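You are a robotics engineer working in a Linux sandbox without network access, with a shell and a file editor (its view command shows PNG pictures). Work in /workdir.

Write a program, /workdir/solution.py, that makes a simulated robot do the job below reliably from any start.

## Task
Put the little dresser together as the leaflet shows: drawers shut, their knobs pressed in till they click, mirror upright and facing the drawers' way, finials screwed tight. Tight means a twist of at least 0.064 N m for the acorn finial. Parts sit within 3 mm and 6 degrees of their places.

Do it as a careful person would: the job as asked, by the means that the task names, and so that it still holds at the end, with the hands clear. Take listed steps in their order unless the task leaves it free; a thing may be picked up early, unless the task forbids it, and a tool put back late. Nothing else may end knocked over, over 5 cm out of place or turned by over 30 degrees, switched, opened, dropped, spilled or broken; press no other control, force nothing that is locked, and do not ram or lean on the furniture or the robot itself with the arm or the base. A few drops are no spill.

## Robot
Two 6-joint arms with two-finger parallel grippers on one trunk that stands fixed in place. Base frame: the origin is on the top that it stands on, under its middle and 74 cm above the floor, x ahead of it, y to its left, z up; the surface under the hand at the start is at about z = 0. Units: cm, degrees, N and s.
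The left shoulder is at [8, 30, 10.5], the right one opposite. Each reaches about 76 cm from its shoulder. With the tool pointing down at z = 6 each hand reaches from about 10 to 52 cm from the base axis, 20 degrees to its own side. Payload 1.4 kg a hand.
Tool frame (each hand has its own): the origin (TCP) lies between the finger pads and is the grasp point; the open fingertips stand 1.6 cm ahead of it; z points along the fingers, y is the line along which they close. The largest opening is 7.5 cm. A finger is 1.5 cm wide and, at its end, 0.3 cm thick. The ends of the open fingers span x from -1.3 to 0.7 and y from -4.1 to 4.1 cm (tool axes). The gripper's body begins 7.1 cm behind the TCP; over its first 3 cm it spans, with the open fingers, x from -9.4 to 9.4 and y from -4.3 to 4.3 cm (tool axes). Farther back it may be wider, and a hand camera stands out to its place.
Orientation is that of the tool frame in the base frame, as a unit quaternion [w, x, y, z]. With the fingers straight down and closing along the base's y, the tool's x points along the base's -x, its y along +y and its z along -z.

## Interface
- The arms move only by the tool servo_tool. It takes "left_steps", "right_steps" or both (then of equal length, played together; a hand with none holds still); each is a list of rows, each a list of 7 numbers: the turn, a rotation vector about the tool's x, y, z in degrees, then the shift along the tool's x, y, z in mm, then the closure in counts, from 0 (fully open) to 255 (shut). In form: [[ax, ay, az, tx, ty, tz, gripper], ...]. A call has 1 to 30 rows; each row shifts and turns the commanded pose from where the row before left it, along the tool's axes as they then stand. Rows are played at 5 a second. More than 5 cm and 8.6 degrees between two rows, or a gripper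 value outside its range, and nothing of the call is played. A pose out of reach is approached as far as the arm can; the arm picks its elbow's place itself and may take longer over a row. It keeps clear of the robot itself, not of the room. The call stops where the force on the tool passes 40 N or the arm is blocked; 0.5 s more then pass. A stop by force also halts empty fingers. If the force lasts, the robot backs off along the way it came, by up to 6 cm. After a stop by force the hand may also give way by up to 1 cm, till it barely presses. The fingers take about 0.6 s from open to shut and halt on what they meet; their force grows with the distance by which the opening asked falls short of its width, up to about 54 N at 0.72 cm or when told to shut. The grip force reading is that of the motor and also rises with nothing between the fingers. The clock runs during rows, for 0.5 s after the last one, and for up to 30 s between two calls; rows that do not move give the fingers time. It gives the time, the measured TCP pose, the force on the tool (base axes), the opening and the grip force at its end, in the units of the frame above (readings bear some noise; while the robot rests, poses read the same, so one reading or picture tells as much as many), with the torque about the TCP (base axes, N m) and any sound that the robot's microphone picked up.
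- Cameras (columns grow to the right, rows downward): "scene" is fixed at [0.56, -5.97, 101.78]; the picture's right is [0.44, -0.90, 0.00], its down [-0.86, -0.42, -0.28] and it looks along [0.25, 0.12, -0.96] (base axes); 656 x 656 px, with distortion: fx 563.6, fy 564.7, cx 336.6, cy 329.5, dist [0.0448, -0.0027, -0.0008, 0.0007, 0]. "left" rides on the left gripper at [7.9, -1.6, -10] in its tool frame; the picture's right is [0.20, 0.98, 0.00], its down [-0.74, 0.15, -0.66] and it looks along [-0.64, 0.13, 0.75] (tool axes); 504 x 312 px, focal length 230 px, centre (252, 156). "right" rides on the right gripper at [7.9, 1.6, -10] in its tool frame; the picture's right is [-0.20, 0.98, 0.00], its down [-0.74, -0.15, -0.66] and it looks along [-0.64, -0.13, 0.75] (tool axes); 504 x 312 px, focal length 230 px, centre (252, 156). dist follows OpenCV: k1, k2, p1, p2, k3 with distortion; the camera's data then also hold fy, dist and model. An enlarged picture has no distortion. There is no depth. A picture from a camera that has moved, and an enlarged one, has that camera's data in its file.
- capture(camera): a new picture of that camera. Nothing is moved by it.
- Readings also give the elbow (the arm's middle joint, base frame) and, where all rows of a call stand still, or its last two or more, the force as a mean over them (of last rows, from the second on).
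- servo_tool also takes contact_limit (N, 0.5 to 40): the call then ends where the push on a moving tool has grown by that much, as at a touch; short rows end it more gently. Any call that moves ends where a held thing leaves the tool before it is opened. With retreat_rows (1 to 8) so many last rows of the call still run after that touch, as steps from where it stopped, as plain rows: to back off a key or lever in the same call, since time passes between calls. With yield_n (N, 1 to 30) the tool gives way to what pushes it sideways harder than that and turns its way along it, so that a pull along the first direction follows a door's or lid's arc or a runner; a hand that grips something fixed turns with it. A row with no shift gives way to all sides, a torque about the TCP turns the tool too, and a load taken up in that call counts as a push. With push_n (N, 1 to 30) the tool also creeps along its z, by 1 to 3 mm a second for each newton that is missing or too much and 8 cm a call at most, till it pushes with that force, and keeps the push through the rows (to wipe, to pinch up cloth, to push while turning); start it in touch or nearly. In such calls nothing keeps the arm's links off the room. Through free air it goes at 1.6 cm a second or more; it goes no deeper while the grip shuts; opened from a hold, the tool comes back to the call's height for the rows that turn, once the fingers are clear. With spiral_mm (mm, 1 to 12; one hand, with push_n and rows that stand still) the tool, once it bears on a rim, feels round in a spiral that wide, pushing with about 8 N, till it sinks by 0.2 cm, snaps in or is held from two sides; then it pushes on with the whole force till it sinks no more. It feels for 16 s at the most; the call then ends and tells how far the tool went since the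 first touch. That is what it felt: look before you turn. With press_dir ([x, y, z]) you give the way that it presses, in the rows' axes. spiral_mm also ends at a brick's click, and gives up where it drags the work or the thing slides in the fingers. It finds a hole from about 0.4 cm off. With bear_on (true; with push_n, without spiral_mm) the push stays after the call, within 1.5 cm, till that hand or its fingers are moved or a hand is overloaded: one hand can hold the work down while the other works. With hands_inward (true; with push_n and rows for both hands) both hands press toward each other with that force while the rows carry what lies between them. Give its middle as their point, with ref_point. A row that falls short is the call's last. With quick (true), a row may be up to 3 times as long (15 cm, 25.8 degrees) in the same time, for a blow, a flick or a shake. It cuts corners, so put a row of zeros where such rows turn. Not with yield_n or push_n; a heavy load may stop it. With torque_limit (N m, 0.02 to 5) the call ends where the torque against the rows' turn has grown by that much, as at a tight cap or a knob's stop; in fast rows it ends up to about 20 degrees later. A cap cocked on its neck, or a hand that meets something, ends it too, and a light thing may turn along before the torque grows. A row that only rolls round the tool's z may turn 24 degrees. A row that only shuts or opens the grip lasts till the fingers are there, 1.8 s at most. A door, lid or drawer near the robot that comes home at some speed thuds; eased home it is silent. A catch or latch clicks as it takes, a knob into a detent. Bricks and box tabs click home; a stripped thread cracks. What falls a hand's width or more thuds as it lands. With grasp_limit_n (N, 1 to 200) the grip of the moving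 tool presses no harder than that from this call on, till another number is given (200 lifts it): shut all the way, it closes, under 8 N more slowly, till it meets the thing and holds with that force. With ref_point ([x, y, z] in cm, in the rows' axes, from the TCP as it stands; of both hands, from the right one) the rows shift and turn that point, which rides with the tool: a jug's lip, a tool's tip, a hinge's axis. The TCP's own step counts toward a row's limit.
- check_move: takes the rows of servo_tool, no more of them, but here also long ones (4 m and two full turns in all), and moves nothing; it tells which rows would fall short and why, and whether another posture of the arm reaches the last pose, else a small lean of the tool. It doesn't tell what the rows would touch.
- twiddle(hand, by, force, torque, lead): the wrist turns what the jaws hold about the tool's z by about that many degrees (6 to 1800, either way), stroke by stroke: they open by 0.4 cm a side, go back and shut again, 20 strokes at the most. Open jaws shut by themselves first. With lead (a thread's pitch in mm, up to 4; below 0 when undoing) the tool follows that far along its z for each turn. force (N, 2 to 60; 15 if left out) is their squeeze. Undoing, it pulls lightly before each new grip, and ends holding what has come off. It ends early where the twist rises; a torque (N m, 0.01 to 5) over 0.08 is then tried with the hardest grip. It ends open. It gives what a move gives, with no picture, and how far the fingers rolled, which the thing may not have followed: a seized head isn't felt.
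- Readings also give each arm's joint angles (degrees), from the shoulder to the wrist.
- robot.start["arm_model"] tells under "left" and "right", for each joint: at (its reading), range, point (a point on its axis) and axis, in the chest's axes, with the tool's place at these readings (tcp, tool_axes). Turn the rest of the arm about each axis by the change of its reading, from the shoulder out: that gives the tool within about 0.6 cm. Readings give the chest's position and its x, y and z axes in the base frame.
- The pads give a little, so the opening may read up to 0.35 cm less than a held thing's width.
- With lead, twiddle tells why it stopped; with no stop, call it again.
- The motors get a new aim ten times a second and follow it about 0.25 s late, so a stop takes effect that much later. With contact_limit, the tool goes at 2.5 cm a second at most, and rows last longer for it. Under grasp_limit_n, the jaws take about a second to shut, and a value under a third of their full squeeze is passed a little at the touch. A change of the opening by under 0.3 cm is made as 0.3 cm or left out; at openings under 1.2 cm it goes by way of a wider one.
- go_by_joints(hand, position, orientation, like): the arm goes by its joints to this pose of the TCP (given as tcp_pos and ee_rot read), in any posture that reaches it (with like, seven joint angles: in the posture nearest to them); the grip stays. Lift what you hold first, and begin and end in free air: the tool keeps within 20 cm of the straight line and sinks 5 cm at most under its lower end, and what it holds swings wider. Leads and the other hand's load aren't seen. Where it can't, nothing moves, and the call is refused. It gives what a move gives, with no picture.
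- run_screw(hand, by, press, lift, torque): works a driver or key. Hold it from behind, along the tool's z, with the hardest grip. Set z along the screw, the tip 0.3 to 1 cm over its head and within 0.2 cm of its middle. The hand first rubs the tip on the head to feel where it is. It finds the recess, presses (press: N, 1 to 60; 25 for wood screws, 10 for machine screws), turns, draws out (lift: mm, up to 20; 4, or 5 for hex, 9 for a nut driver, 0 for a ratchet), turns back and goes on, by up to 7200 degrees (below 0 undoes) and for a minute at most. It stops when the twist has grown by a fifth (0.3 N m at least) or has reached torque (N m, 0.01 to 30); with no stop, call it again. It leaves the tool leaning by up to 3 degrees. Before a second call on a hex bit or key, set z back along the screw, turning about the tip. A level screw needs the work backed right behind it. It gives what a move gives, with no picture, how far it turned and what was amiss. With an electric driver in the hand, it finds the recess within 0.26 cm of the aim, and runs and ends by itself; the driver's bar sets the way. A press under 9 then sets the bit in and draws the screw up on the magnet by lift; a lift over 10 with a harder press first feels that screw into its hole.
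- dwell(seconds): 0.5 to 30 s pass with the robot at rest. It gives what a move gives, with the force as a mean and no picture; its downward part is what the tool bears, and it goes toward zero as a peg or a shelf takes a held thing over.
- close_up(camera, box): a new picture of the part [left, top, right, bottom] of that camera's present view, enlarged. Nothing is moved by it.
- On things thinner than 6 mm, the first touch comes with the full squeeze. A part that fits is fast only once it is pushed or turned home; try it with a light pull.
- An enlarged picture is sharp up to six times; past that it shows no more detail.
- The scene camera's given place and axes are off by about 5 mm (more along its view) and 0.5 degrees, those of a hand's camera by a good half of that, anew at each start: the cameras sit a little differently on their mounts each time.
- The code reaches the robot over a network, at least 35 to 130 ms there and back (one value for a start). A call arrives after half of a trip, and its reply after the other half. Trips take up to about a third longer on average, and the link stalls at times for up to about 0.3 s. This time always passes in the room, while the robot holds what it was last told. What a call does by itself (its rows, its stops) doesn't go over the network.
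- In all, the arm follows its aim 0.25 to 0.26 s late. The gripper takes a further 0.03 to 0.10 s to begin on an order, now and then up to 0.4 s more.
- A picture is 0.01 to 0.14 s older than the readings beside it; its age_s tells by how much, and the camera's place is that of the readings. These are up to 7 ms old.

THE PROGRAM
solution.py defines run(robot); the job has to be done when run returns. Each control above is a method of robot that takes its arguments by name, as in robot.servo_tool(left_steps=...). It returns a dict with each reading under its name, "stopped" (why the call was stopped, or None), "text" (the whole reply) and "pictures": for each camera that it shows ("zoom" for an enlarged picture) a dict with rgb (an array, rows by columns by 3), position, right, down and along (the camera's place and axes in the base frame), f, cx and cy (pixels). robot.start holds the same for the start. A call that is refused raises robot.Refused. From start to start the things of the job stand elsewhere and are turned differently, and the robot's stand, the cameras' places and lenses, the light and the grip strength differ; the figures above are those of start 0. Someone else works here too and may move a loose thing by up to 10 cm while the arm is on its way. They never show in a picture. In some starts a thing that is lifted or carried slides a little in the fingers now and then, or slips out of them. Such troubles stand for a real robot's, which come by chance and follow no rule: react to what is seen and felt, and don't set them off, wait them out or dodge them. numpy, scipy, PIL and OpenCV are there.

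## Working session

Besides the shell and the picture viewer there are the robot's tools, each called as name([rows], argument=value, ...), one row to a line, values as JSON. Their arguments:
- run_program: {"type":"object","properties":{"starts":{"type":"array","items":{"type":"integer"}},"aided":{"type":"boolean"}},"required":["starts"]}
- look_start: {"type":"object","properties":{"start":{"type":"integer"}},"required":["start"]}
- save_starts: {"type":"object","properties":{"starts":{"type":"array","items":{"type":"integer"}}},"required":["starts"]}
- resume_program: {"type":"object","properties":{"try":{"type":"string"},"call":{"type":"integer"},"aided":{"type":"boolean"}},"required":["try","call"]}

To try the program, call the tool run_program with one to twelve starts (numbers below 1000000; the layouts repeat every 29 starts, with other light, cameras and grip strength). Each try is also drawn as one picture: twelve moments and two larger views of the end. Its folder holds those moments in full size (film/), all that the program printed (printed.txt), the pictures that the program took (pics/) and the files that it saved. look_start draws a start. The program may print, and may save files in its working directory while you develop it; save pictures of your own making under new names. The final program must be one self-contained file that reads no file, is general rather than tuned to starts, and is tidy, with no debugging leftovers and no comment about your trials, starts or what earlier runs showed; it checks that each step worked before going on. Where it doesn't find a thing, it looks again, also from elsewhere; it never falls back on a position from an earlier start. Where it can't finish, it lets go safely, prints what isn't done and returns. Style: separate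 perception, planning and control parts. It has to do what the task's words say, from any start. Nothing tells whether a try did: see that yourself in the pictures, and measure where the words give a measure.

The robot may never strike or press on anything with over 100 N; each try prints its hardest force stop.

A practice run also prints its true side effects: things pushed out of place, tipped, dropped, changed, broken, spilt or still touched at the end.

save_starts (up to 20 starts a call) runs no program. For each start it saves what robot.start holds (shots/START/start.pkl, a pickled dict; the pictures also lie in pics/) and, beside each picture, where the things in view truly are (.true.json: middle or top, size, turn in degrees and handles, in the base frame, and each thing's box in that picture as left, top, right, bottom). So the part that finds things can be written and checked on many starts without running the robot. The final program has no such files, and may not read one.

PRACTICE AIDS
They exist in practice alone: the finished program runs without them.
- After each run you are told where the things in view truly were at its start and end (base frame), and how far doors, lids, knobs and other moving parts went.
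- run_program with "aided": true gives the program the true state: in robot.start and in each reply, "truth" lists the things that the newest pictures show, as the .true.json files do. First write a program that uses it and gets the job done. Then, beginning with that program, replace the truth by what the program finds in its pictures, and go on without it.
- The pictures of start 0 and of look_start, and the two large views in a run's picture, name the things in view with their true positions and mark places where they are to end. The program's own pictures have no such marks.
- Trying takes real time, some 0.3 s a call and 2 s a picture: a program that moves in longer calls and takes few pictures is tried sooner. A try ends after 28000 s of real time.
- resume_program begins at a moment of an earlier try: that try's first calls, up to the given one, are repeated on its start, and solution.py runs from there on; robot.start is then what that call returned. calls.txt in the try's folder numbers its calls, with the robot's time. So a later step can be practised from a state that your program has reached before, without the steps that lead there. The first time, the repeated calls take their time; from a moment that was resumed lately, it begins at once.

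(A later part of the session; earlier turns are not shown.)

```bash
cd /workdir; wc -l src/*.py dev/*.py; cat src/00_head.py src/10_geom.py src/20_shapes.py src/25_kit.py
```

```text
    15 src/00_head.py
   179 src/10_geom.py
    95 src/20_shapes.py
   115 src/25_kit.py
   385 src/30_vision.py
   200 src/35_bench.py
   314 src/40_plan.py
   239 src/45_planner.py
   338 src/50_control.py
   252 src/55_skills.py
   191 src/60_job.py
    68 dev/ba.py
    64 dev/ba2.py
    36 dev/base.py
    12 dev/build.py
    49 dev/e.py
    74 dev/e1.py
    43 dev/e2.py
    31 dev/e3.py
     6 dev/ed.py
   130 dev/harness.py
    42 dev/kin.py
    46 dev/lib.py
     8 dev/mkstate.py
    53 dev/mock.py
   116 dev/models0.py
    13 dev/mont.py
    12 dev/ov.py
    13 dev/rep.py
     7 dev/showbrace.py
     9 dev/skip.py
     7 dev/t1.py
    14 dev/t10.py
     9 dev/t11.py
    11 dev/t12.py
     5 dev/t13.py
     9 dev/t14.py
    15 dev/t15.py
    34 dev/t16.py
    16 dev/t17.py
    27 dev/t18.py
     9 dev/t19.py
    25 dev/t2.py
    36 dev/t20.py
    32 dev/t21.py
    11 dev/t22.py
     6 dev/t23.py
    16 dev/t24.py
    21 dev/t3.py
    26 dev/t4.py
    17 dev/t5.py
    16 dev/t6.py
    19 dev/t7.py
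    17 dev/t8.py
    18 dev/t9.py
    14 dev/x.py
     9 dev/x1.py
    19 dev/x2.py
    34 dev/x3.py
    21 dev/x4.py
    11 dev/y1.py
  3679 total
"""Assembles the little dresser with two arms.

The file has five parts: geometry (shapes of the kit and of the robot), perception (fitting those shapes to
pictures), planning (kinematics, clearances, paths), control (moving a soft arm exactly) and the job itself.
Lengths are in cm and angles in degrees unless a name says otherwise. Poses are 4 x 4 matrices.
"""
import contextlib
import itertools
import re

import cv2
import numpy as np
from scipy.linalg import block_diag
from scipy.spatial.transform import Rotation


# ======================================================================================================
# Geometry: poses and shapes
# ======================================================================================================

EX, EY, EZ = np.eye(3)


def unit(v):
    v = np.asarray(v, float)
    return v / np.maximum(np.linalg.norm(v, axis=-1, keepdims=True), 1e-12)


def norm(v):
    return float(np.linalg.norm(v))


def wrap(angle):
    return (angle + 180.0) % 360.0 - 180.0


def rotation(vector):
    """Rotation matrix of a rotation vector in radians."""
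    return cv2.Rodrigues(np.asarray(vector, float))[0]


def rotvec(matrix):
    """Rotation vector, in radians, of a rotation matrix."""
    return Rotation.from_matrix(matrix[:3, :3]).as_rotvec()


def pose(position=(0, 0, 0), axes=None):
    result = np.eye(4)
    result[:3, 3] = position
    if axes is not None:
        result[:3, :3] = axes
    return result


def shift(x=0.0, y=0.0, z=0.0):
    return pose((x, y, z))


def turn(axis, degrees):
    return pose(axes=rotation(unit(axis) * np.radians(degrees)))


def turn_about(point, axis, degrees):
    return pose(point) @ turn(axis, degrees) @ pose(-np.asarray(point, float))


def flat(x, y, z, yaw):
    return shift(x, y, z) @ turn(EZ, yaw)


def inverse(frame):
    return pose(-frame[:3, :3].T @ frame[:3, 3], frame[:3, :3].T)


def apply(frame, points):
    return np.asarray(points, float) @ frame[:3, :3].T + frame[:3, 3]


def yaw_of(frame):
    return float(np.degrees(np.arctan2(frame[1, 0], frame[0, 0])))


def angle_between(a, b):
    return float(np.degrees(np.arccos(np.clip(unit(a) @ unit(b), -1, 1))))


def difference(a, b):
    """Shift and rotation vector (radians) that lead from pose a to pose b, in a's axes."""
    step = inverse(a) @ b
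    return np.r_[step[:3, 3], rotvec(step)]


def displaced(frame, step):
    return frame @ pose(step[:3], rotation(step[3:]))


def distance(a, b):
    """How far apart two poses are, in cm and in degrees."""
    step = difference(a, b)
    return norm(step[:3]), float(np.degrees(norm(step[3:])))


def blend(a, b, share):
    return displaced(a, difference(a, b) * share)


TEAL, CREAM, WOOD, BRASS, FELT, STEEL, GLASS, DARK, CORK, UNKNOWN = range(10)


class Solid:
    """A convex piece spanned by two rings of corners."""

    def __init__(self, ring_a, ring_b, material, smooth=False):
        a, b = np.asarray(ring_a, float), np.asarray(ring_b, float)
        self.corners, self.material = np.vstack([a, b]), material
        middle = self.corners.mean(0)
        a_next, b_next = np.roll(a, -1, 0), np.roll(b, -1, 0)
        caps = [np.cross(r - r.mean(0), np.roll(r, -1, 0) - r.mean(0)).sum(0) for r in (a, b)]
        normals = unit(np.vstack([np.cross(b_next - a, b - a_next), caps]))
        on_face = np.vstack([(a + b + a_next + b_next) / 4, a.mean(0), b.mean(0)])
        normals *= np.sign(np.sum(normals * (on_face - middle), 1))[:, None]
        self.planes = np.c_[normals, np.sum(normals * on_face, 1)]
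        sides, count = normals[:-2], len(a)
        self.edges = np.stack([np.vstack([a, b, a]), np.vstack([a_next, b_next, b]),
                               np.vstack([sides, sides, sides]),
                               np.vstack([[normals[-2]] * count, [normals[-1]] * count, np.roll(sides, 1, 0)])], 1)
        self.creased = np.full(3 * count, not smooth)


def prism(outline, axis, start, end, material):
    """A convex outline drawn out along the axis 0, 1 or 2."""
    return [Solid(*(np.insert(np.asarray(outline, float), axis, level, 1) for level in (start, end)), material)]


def box(xs, ys, zs, material):
    return prism([(xs[0], ys[0]), (xs[1], ys[0]), (xs[1], ys[1]), (xs[0], ys[1])], 2, zs[0], zs[1], material)


def walls(outer_x, outer_y, inner_x, inner_y, zs, material):
    """A block with a rectangular hole through it."""
    return (box((outer_x[0], inner_x[0]), outer_y, zs, material) + box((inner_x[1], outer_x[1]), outer_y, zs, material)
            + box(inner_x, (outer_y[0], inner_y[0]), zs, material) + box(inner_x, (inner_y[1], outer_y[1]), zs, material))


def lathe(profile, material, frame=np.eye(4), sides=16, smooth=False):
    """A turned piece from pairs of radius and height along the frame's z. A smooth one shows its silhouette only."""
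    angles = np.arange(sides) * 2 * np.pi / sides
    circle = np.c_[np.cos(angles), np.sin(angles)] * (1 + (np.pi / sides) ** 2 / 3)
    rings = [apply(frame, np.c_[circle * radius, np.full(sides, height)]) for radius, height in profile]
    return [Solid(rings[i], rings[i + 1], material, smooth) for i in range(len(rings) - 1)
            if profile[i][1] != profile[i + 1][1]]


def span(half, middle=0.0):
    return middle - half, middle + half


class Shape:
    """A set of convex pieces, laid out for casting rays and for finding edges."""

    def __init__(self, solids):
        self.solids = solids
        self.corners = np.vstack([s.corners for s in solids])
        self.edges = np.vstack([s.edges for s in solids])
        self.creased = np.concatenate([s.creased for s in solids])
        self.materials = np.array([s.material for s in solids])
        self.planes = np.tile([0.0, 0.0, 0.0, 1e3], (len(solids), max(len(s.planes) for s in solids), 1))
        for planes, solid in zip(self.planes, solids):
            planes[:len(solid.planes)] = solid.planes
        self.low = np.array([s.corners.min(0) for s in solids])
        self.high = np.array([s.corners.max(0) for s in solids])
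        self.middle = (self.low.min(0) + self.high.max(0)) / 2
        self.radius = float(np.linalg.norm(self.corners - self.middle, axis=1).max())

    def cast(self, origin, rays):
        """Distance along each unit ray to the first hit, with that face's material and normal."""
        depth, material, normal = np.full(len(rays), np.inf), np.full(len(rays), UNKNOWN), np.zeros((len(rays), 3))
        offset = self.middle - origin
        near = np.flatnonzero(offset @ offset - np.maximum(rays @ offset, 0) ** 2 < self.radius ** 2)
        centres, radii = (self.low + self.high) / 2 - origin, np.linalg.norm(self.high - self.low, axis=1) / 2
        ray, piece = np.nonzero(np.sum(centres ** 2, 1) - (rays[near] @ centres.T) ** 2 < radii ** 2)
        if not len(ray):
            return depth, material, normal
        ray = near[ray]
        slope = np.einsum('pkc,pc->pk', self.planes[piece, :, :3], rays[ray])
        reach = (self.planes[:, :, 3] - self.planes[:, :, :3] @ origin)[piece] / np.where(np.abs(slope) < 1e-9, 1e-9, slope)
        entries = np.where(slope <= -1e-9, reach, -np.inf)
        face, entry = entries.argmax(1), entries.max(1)
        hits = np.flatnonzero((entry < np.where(slope > -1e-9, reach, np.inf).min(1)) & (entry > 0))
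        hits = hits[np.argsort(-entry[hits])]
        depth[ray[hits]], material[ray[hits]] = entry[hits], self.materials[piece[hits]]
        normal[ray[hits]] = self.planes[piece[hits], face[hits], :3]
        return depth, material, normal



# Every part has x to the side, y to the back and z up as it sits in the dresser; knobs have z along their pin.

def chest_shape():
    depth, body = span(5.635), (-5.635, 5.31)
    pieces = walls(span(7.9), depth, span(6.055), span(0.45, 2.07), (6.6, 7.4), TEAL) + box(span(11.39), depth, (6.08, 6.6), TEAL)
    pieces += box(span(10.99), body, (1.21, 1.92), TEAL) + box(span(10.99), (4.8, 5.31), (1.92, 6.08), TEAL)
    for xs in ((-10.99, -10.215), span(0.385), (10.215, 10.99)):
        pieces += box(xs, body, (1.92, 6.08), TEAL)
    for x, xs in ((-8.8, (-11.39, -7.9)), (8.8, (7.9, 11.39))):
        hole = span(0.627, x), span(0.627, 2.07)
        pieces += walls(xs, depth, *hole, (6.6, 7.4), TEAL) + walls(span(1.48, x), span(1.48, 2.07), *hole, (7.4, 8.59), TEAL)
    return Shape(pieces)


def drawer_shape():
    pieces = box(span(5.19), (-0.99, 0), span(2.31), CREAM)
    for side in (-1, 1):
        wall = np.array([(4.33, 0), (4.83, 0), (4.83, 9.29), (4.655, 9.63), (4.33, 9.63)]) * (side, 1)
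        pieces += prism(wall, 2, -1.97, 1.92, WOOD)
    pieces += box(span(4.33), (0, 0.5), (-1.97, 1.92), WOOD) + box(span(4.33), (9.12, 9.63), (-1.97, 1.57), WOOD)
    pieces += box(span(4.33), (0.5, 9.12), (-1.97, -1.48), FELT)
    return Shape(pieces + lathe([(0.325, 0), (0.325, 4e-3)], DARK, shift(0, -0.99, 0.1) @ turn(EX, 90), 12))


def knob_shape():
    return Shape(lathe([(0.45, -2.28), (1.0, -2.01), (1.0, -1.01), (0.48, -0.71), (0.46, -0.39), (0.66, -0.2), (0.66, 0),
                        (0.27, 0), (0.27, 0.73), (0.18, 0.88)], BRASS))


def rail_shape():
    pieces, angles = [], np.linspace(0, np.pi, 9)
    for start, end, top in ((-6.0, -4.02, 3.0), (-4.02, -1.56, 3.2), (-1.56, 1.56, 3.5), (1.56, 4.02, 3.2), (4.02, 6.0, 3.0)):
        arc = np.c_[(start + end) / 2 + (end - start) / 2 * np.cos(angles), 1.83 + (top - 1.83) * np.sin(angles)]
        pieces += prism(np.vstack([[(end, 0)], arc, [(start, 0)]]), 1, -0.4, 0.4, CREAM)
    return Shape(pieces)


def post_shape():
    pieces = box(span(0.6), span(0.6), (0, 2.03), WOOD)
    for heights in ((2.03, 4.12), (10.25, 14.45)):
        pieces += box(span(0.79), span(0.79), heights, TEAL)
    pieces += lathe([(0.78, 4.12), (0.48, 4.63), (0.77, 5.42), (0.81, 5.73), (0.7, 7.09), (0.51, 9.3), (0.71, 9.64),
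                     (0.53, 9.99), (0.58, 10.25)], TEAL, sides=12, smooth=True)
    pieces += lathe([(0.3, 14.45), (0.3, 15.37), (0.2, 15.5)], STEEL, sides=12)
    pieces += box((0.79, 1.8), span(0.66), (11.36, 11.7), BRASS)
    for side in (-1, 1):
        cheek = np.array([(0.32, 11.7), (0.66, 11.7), (0.75, 12.85), (0.55, 12.85), (0.32, 12.45)]) * (side, 1)
        pieces += prism(cheek, 0, 0.79, 1.8, BRASS)
    return Shape(pieces)


def mirror_shape():
    def arch(inset):
        angles = np.linspace(0, np.pi, 15)
        top = np.c_[(6.7 - inset) * np.cos(angles), 10.15 + (14.4 - 10.15 - inset) * np.sin(angles)]
        return np.vstack([[(6.7 - inset, inset)], top, [(inset - 6.7, inset)]])

    outer, inner = arch(0), arch(1.18)
    pieces = prism(outer, 1, 0.19, 0.6, WOOD) + prism(inner, 1, -0.03, 0.19, GLASS)
    for i in range(len(outer)):
        pieces += prism([outer[i - 1], outer[i], inner[i], inner[i - 1]], 1, -0.58, 0.19, CREAM)
    for side in (-1, 1):
        pieces += lathe([(0.26, 6.7), (0.26, 7.9)], BRASS, shift(0, -0.04, 7.78) @ turn(EY, 90 * side), 12)
    return Shape(pieces)


def finial_shape():
    return Shape(lathe([(0.9, 0), (0.89, 0.13), (0.68, 0.6), (0.91, 1.23), (1.22, 1.59), (1.17, 2.41), (0.79, 3.01),
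                        (0.19, 3.4)], CREAM, smooth=True))


def board_shape():
    pieces = box(span(36.0), span(15.0), (0, 0.6), CORK) + box((14.95, 27.0), (-11.5, -7.5), (0.6, 2.38), WOOD)
    for side in (-1, 1):
        pieces += box(span(5.0, 23.5), (-2.5 + side * 0.51, -2.5 + side * 1.48), (0.6, 1.38), WOOD)
        pieces += box(span(5.0, 23.5), (5.5 + side * 0.67, 5.5 + side * 1.66), (0.6, 2.77), WOOD)
    for y in (0, 8):
        pieces += box(span(1.3, -31.5), span(1.6, y - 8.4), (0.6, 1.39), WOOD)
        for side in (-1, 1):
            pieces += box((side * 0.7 - 31.5, side * 0.95 - 31.5), span(1.52, y - 8.4), (1.39, 1.61), WOOD)
    return Shape(pieces)


def finger_shape(gap):
    """Both fingers and the gripper's body, in the tool's frame."""
    pieces = []
    for side in (-1, 1):
        rings = [[(front, side * (gap / 2 + inner), z), (front, side * (gap / 2 + outer), z),
                  (back, side * (gap / 2 + outer), z), (back, side * (gap / 2 + inner), z)]
                 for z, front, back, inner, outer in ((1.65, 0.5, -0.71, 0.02, 0.31), (-0.94, 0.58, -2.82, 0.06, 0.68),
                                                      (-5.73, 0.54, -6.72, 0.38, 2.69))]
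        pieces += [Solid(rings[0], rings[1], DARK), Solid(rings[1], rings[2], DARK)]
    return Shape(pieces + box((-9.4, 0.7), span(4.6), (-8.0, -4.9), UNKNOWN))


class Kind:
    """One sort of part.

    Holds are (point, closing axis, width, cost) in its frame; a turned part can be spun about its z to suit them.
    Attitudes are the poses in which it may lie, with its middle over the origin of a level top."""

    def __init__(self, name, shape, colour, holds=(), attitudes=(), turned=False, foot=None, depths=(0.3, 0.7, 1.0, 1.25)):
        self.name, self.shape, self.colour, self.turned = name, shape, colour, turned
        self.boxes = np.stack([shape.low, shape.high], 1)
        if foot is not None:
            self.boxes = np.vstack([self.boxes, [foot]])
        lattice = np.vstack([np.stack(np.meshgrid(*(np.linspace(a, b, int((b - a) / 1.5) + 2) for a, b in zip(*corners))),
                                      -1).reshape(-1, 3) for corners in self.boxes])
        if turned:
            lattice = shape.corners
        lattice = lattice[np.unique(np.round(lattice / 0.5), axis=0, return_index=True)[1]]
        self.beads = np.c_[lattice, np.zeros(len(lattice))]
        self.attitudes = [self._lying(attitude) for attitude in attitudes]
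        self.grips = [Grip(np.array(point, float), sign * axis, angle, depth, width, cost)
                      for point, axis, width, cost in holds for sign in ((1,) if turned else (1, -1))
                      for angle in range(0, 360, 5) for depth in depths]

    def _lying(self, attitude):
        middle = apply(attitude, self.shape.middle)
        return shift(-middle[0], -middle[1], -apply(attitude, self.beads[:, :3])[:, 2].min()) @ attitude


class Grip:
    """A pose of the tool in a part's frame. The hold's point lies between the pads, by depth ahead of the TCP."""

    def __init__(self, point, axis, angle, depth, width, cost):
        self.point, self.axis, self.width, self.cost = point, axis, width, cost + 0.5 * depth
        self.tool = pose(point, np.c_[np.cross(axis, -EZ), axis, -EZ]) @ turn(EY, angle) @ shift(0.3 - 0.3 * depth, 0, -depth)


UPRIGHT = np.eye(4)
BOARD = Kind('board', board_shape(), CORK)
CHEST = Kind('chest', chest_shape(), TEAL, [((x, 2.07, 8.35), axis, 2.96, 0) for x in (-8.8, 8.8) for axis in (EX, EY)],
             [UPRIGHT], foot=((-10.5, -5.0, 0), (10.5, 5.0, 1.22)))
DRAWER = Kind('drawer', drawer_shape(), FELT, [((0, -0.25, 0.7), EY, 1.5, 0)], [turn(EX, -1.6)])
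KNOB = Kind('knob', knob_shape(), BRASS, [((0, 0, -1.5), EY, 2.0, 0)], [turn(EX, 90)], turned=True, depths=(1.42,))
RAIL = Kind('rail', rail_shape(), CREAM, [((0, 0, 2.6), EY, 0.8, 0)], [UPRIGHT, turn(EX, 90)])
POST = Kind('post', post_shape(), TEAL, [((0, 0, 11.6), EY, 1.58, 0), ((0, 0, 13.6), EY, 1.58, 0.1), ((0, 0, 13.7), EX, 1.58, 0.3)],
            [turn(EX, 90), turn(EX, -90), turn(EY, -90)])
MIRROR = Kind('mirror', mirror_shape(), CREAM, [((x, 0, 13.6 - 0.05 * x * x), EY, 1.18, 0.15 * abs(x)) for x in (0, -1.5, 1.5, -2.5, 2.5, -3.5, 3.5)],
              [turn(EX, 90), turn(EX, -90)])
FINIAL = Kind('finial', finial_shape(), CREAM, [((0, 0, 2.0), EY, 2.4, 0)], [turn(EX, 85), turn(EX, 122), UPRIGHT], turned=True)

BOARD_TOP, CHEST_TOP, MIRROR_PINS = 0.6, 7.4, (0, -0.04, 7.78)

# How the kit is laid out in the holders of its board, with the play that each holder leaves (cm, degrees).
KIT = [(DRAWER, shift(-20.5, y, 2.82) @ turn(EX, -1.6) @ shift(y=-4.3), (0.3, 0.3, 0.02), (0.2, 0.1, 1.5)) for y in (-7.1, 6.4)]
KIT += [(KNOB, shift(-31.5, y, 2.39) @ turn(EX, -90), (0.1, 0.02, 0.2), (1.0, 3.0, 0)) for y in (1.0, -7.0)]
KIT += [(RAIL, shift(23.5, -2.5, BOARD_TOP), (0.2, 0.08, 0.02), (3.0, 0.1, 0.7))]
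KIT += [(POST, flat(x, -9.5, BOARD_TOP, yaw), (0.1, 0.1, 0.03), (4.0, 4.0, 3.0)) for x, yaw in ((17.5, 0), (24.5, 180))]
KIT += [(MIRROR, shift(23.5, 5.5, BOARD_TOP), (0.2, 0.08, 0.02), (2.0, 0.1, 0.7))]


class Seat:
    """Where a part belongs on another one.

    It goes in along an axis, first touches at the point mouth (both in its own frame) and then has depth to go.
    Once in by catch, it has surely found the opening. In place, it has some play (cm, degrees) about that point.
    It is offered with a lean (a rotation vector in degrees) and shifted by an offset. Where the half sizes of its end
    are given as corner, the lean makes a corner lead, which is set inside the opening by that offset."""

    def __init__(self, part, base, local, axis, mouth, depth, catch, play, lean=(0, 0, 0), offset=(0, 0, 0), corner=(0, 0, 0)):
        self.part, self.base, self.local, self.depth, self.catch, self.play = part, base, local, depth, catch, play
        self.axis, self.mouth, self.lean, self.offset, self.corner = (np.array(v, float) for v in (axis, mouth, lean, offset, corner))
        self.cornered = self.corner.any()

    @property
    def inward(self):
        """Signs that lead from the leading corner to the middle of the part's end."""
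        return np.sign(np.cross(self.lean, self.axis)) if self.cornered else np.ones(3)

    @property
    def tip(self):
        return self.mouth - self.inward * self.corner

    def pose(self, short=0.0, offset=0.0, lean=0.0):
        """The part's pose when it still has so far to go, with shares of its offset and its lean."""
        leaning = self.lean * lean
        return (self.base.pose @ self.local @ pose(offset * self.inward * self.offset - short * self.axis)
                @ turn_about(self.tip, leaning, norm(leaning)))

    def tool(self, *stage):
        """The pose of the tool that holds the part at such a stage."""
        return self.pose(*stage) @ inverse(self.part.local)

    @property
    def way_in(self):
        return self.pose()[:3, :3] @ self.axis

    @property
    def entry(self):
        return apply(self.pose(self.depth), self.mouth)

    def landmarks(self, room=0.0):
        """Points round the part's leading end, just before it enters."""
        corners = self.part.shape.corners
        leading = corners[np.abs((corners - self.mouth) @ self.axis) < 0.3]
        leading = np.array(list(itertools.product(*zip(leading.min(0) - room, leading.max(0) + room))))
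        return apply(self.pose(self.depth + 0.5), leading)

    def short(self, point=None):
        """How far the part, or a point of it, still has to go."""
        point = self.mouth if point is None else point
        return float((apply(self.pose(), point) - apply(self.part.pose, point)) @ self.way_in)

    def aside(self):
        """How far the part's leading end lies beside its line, as a vector."""
        return apply(self.part.pose, self.mouth) - apply(self.pose(self.short()), self.mouth)
```

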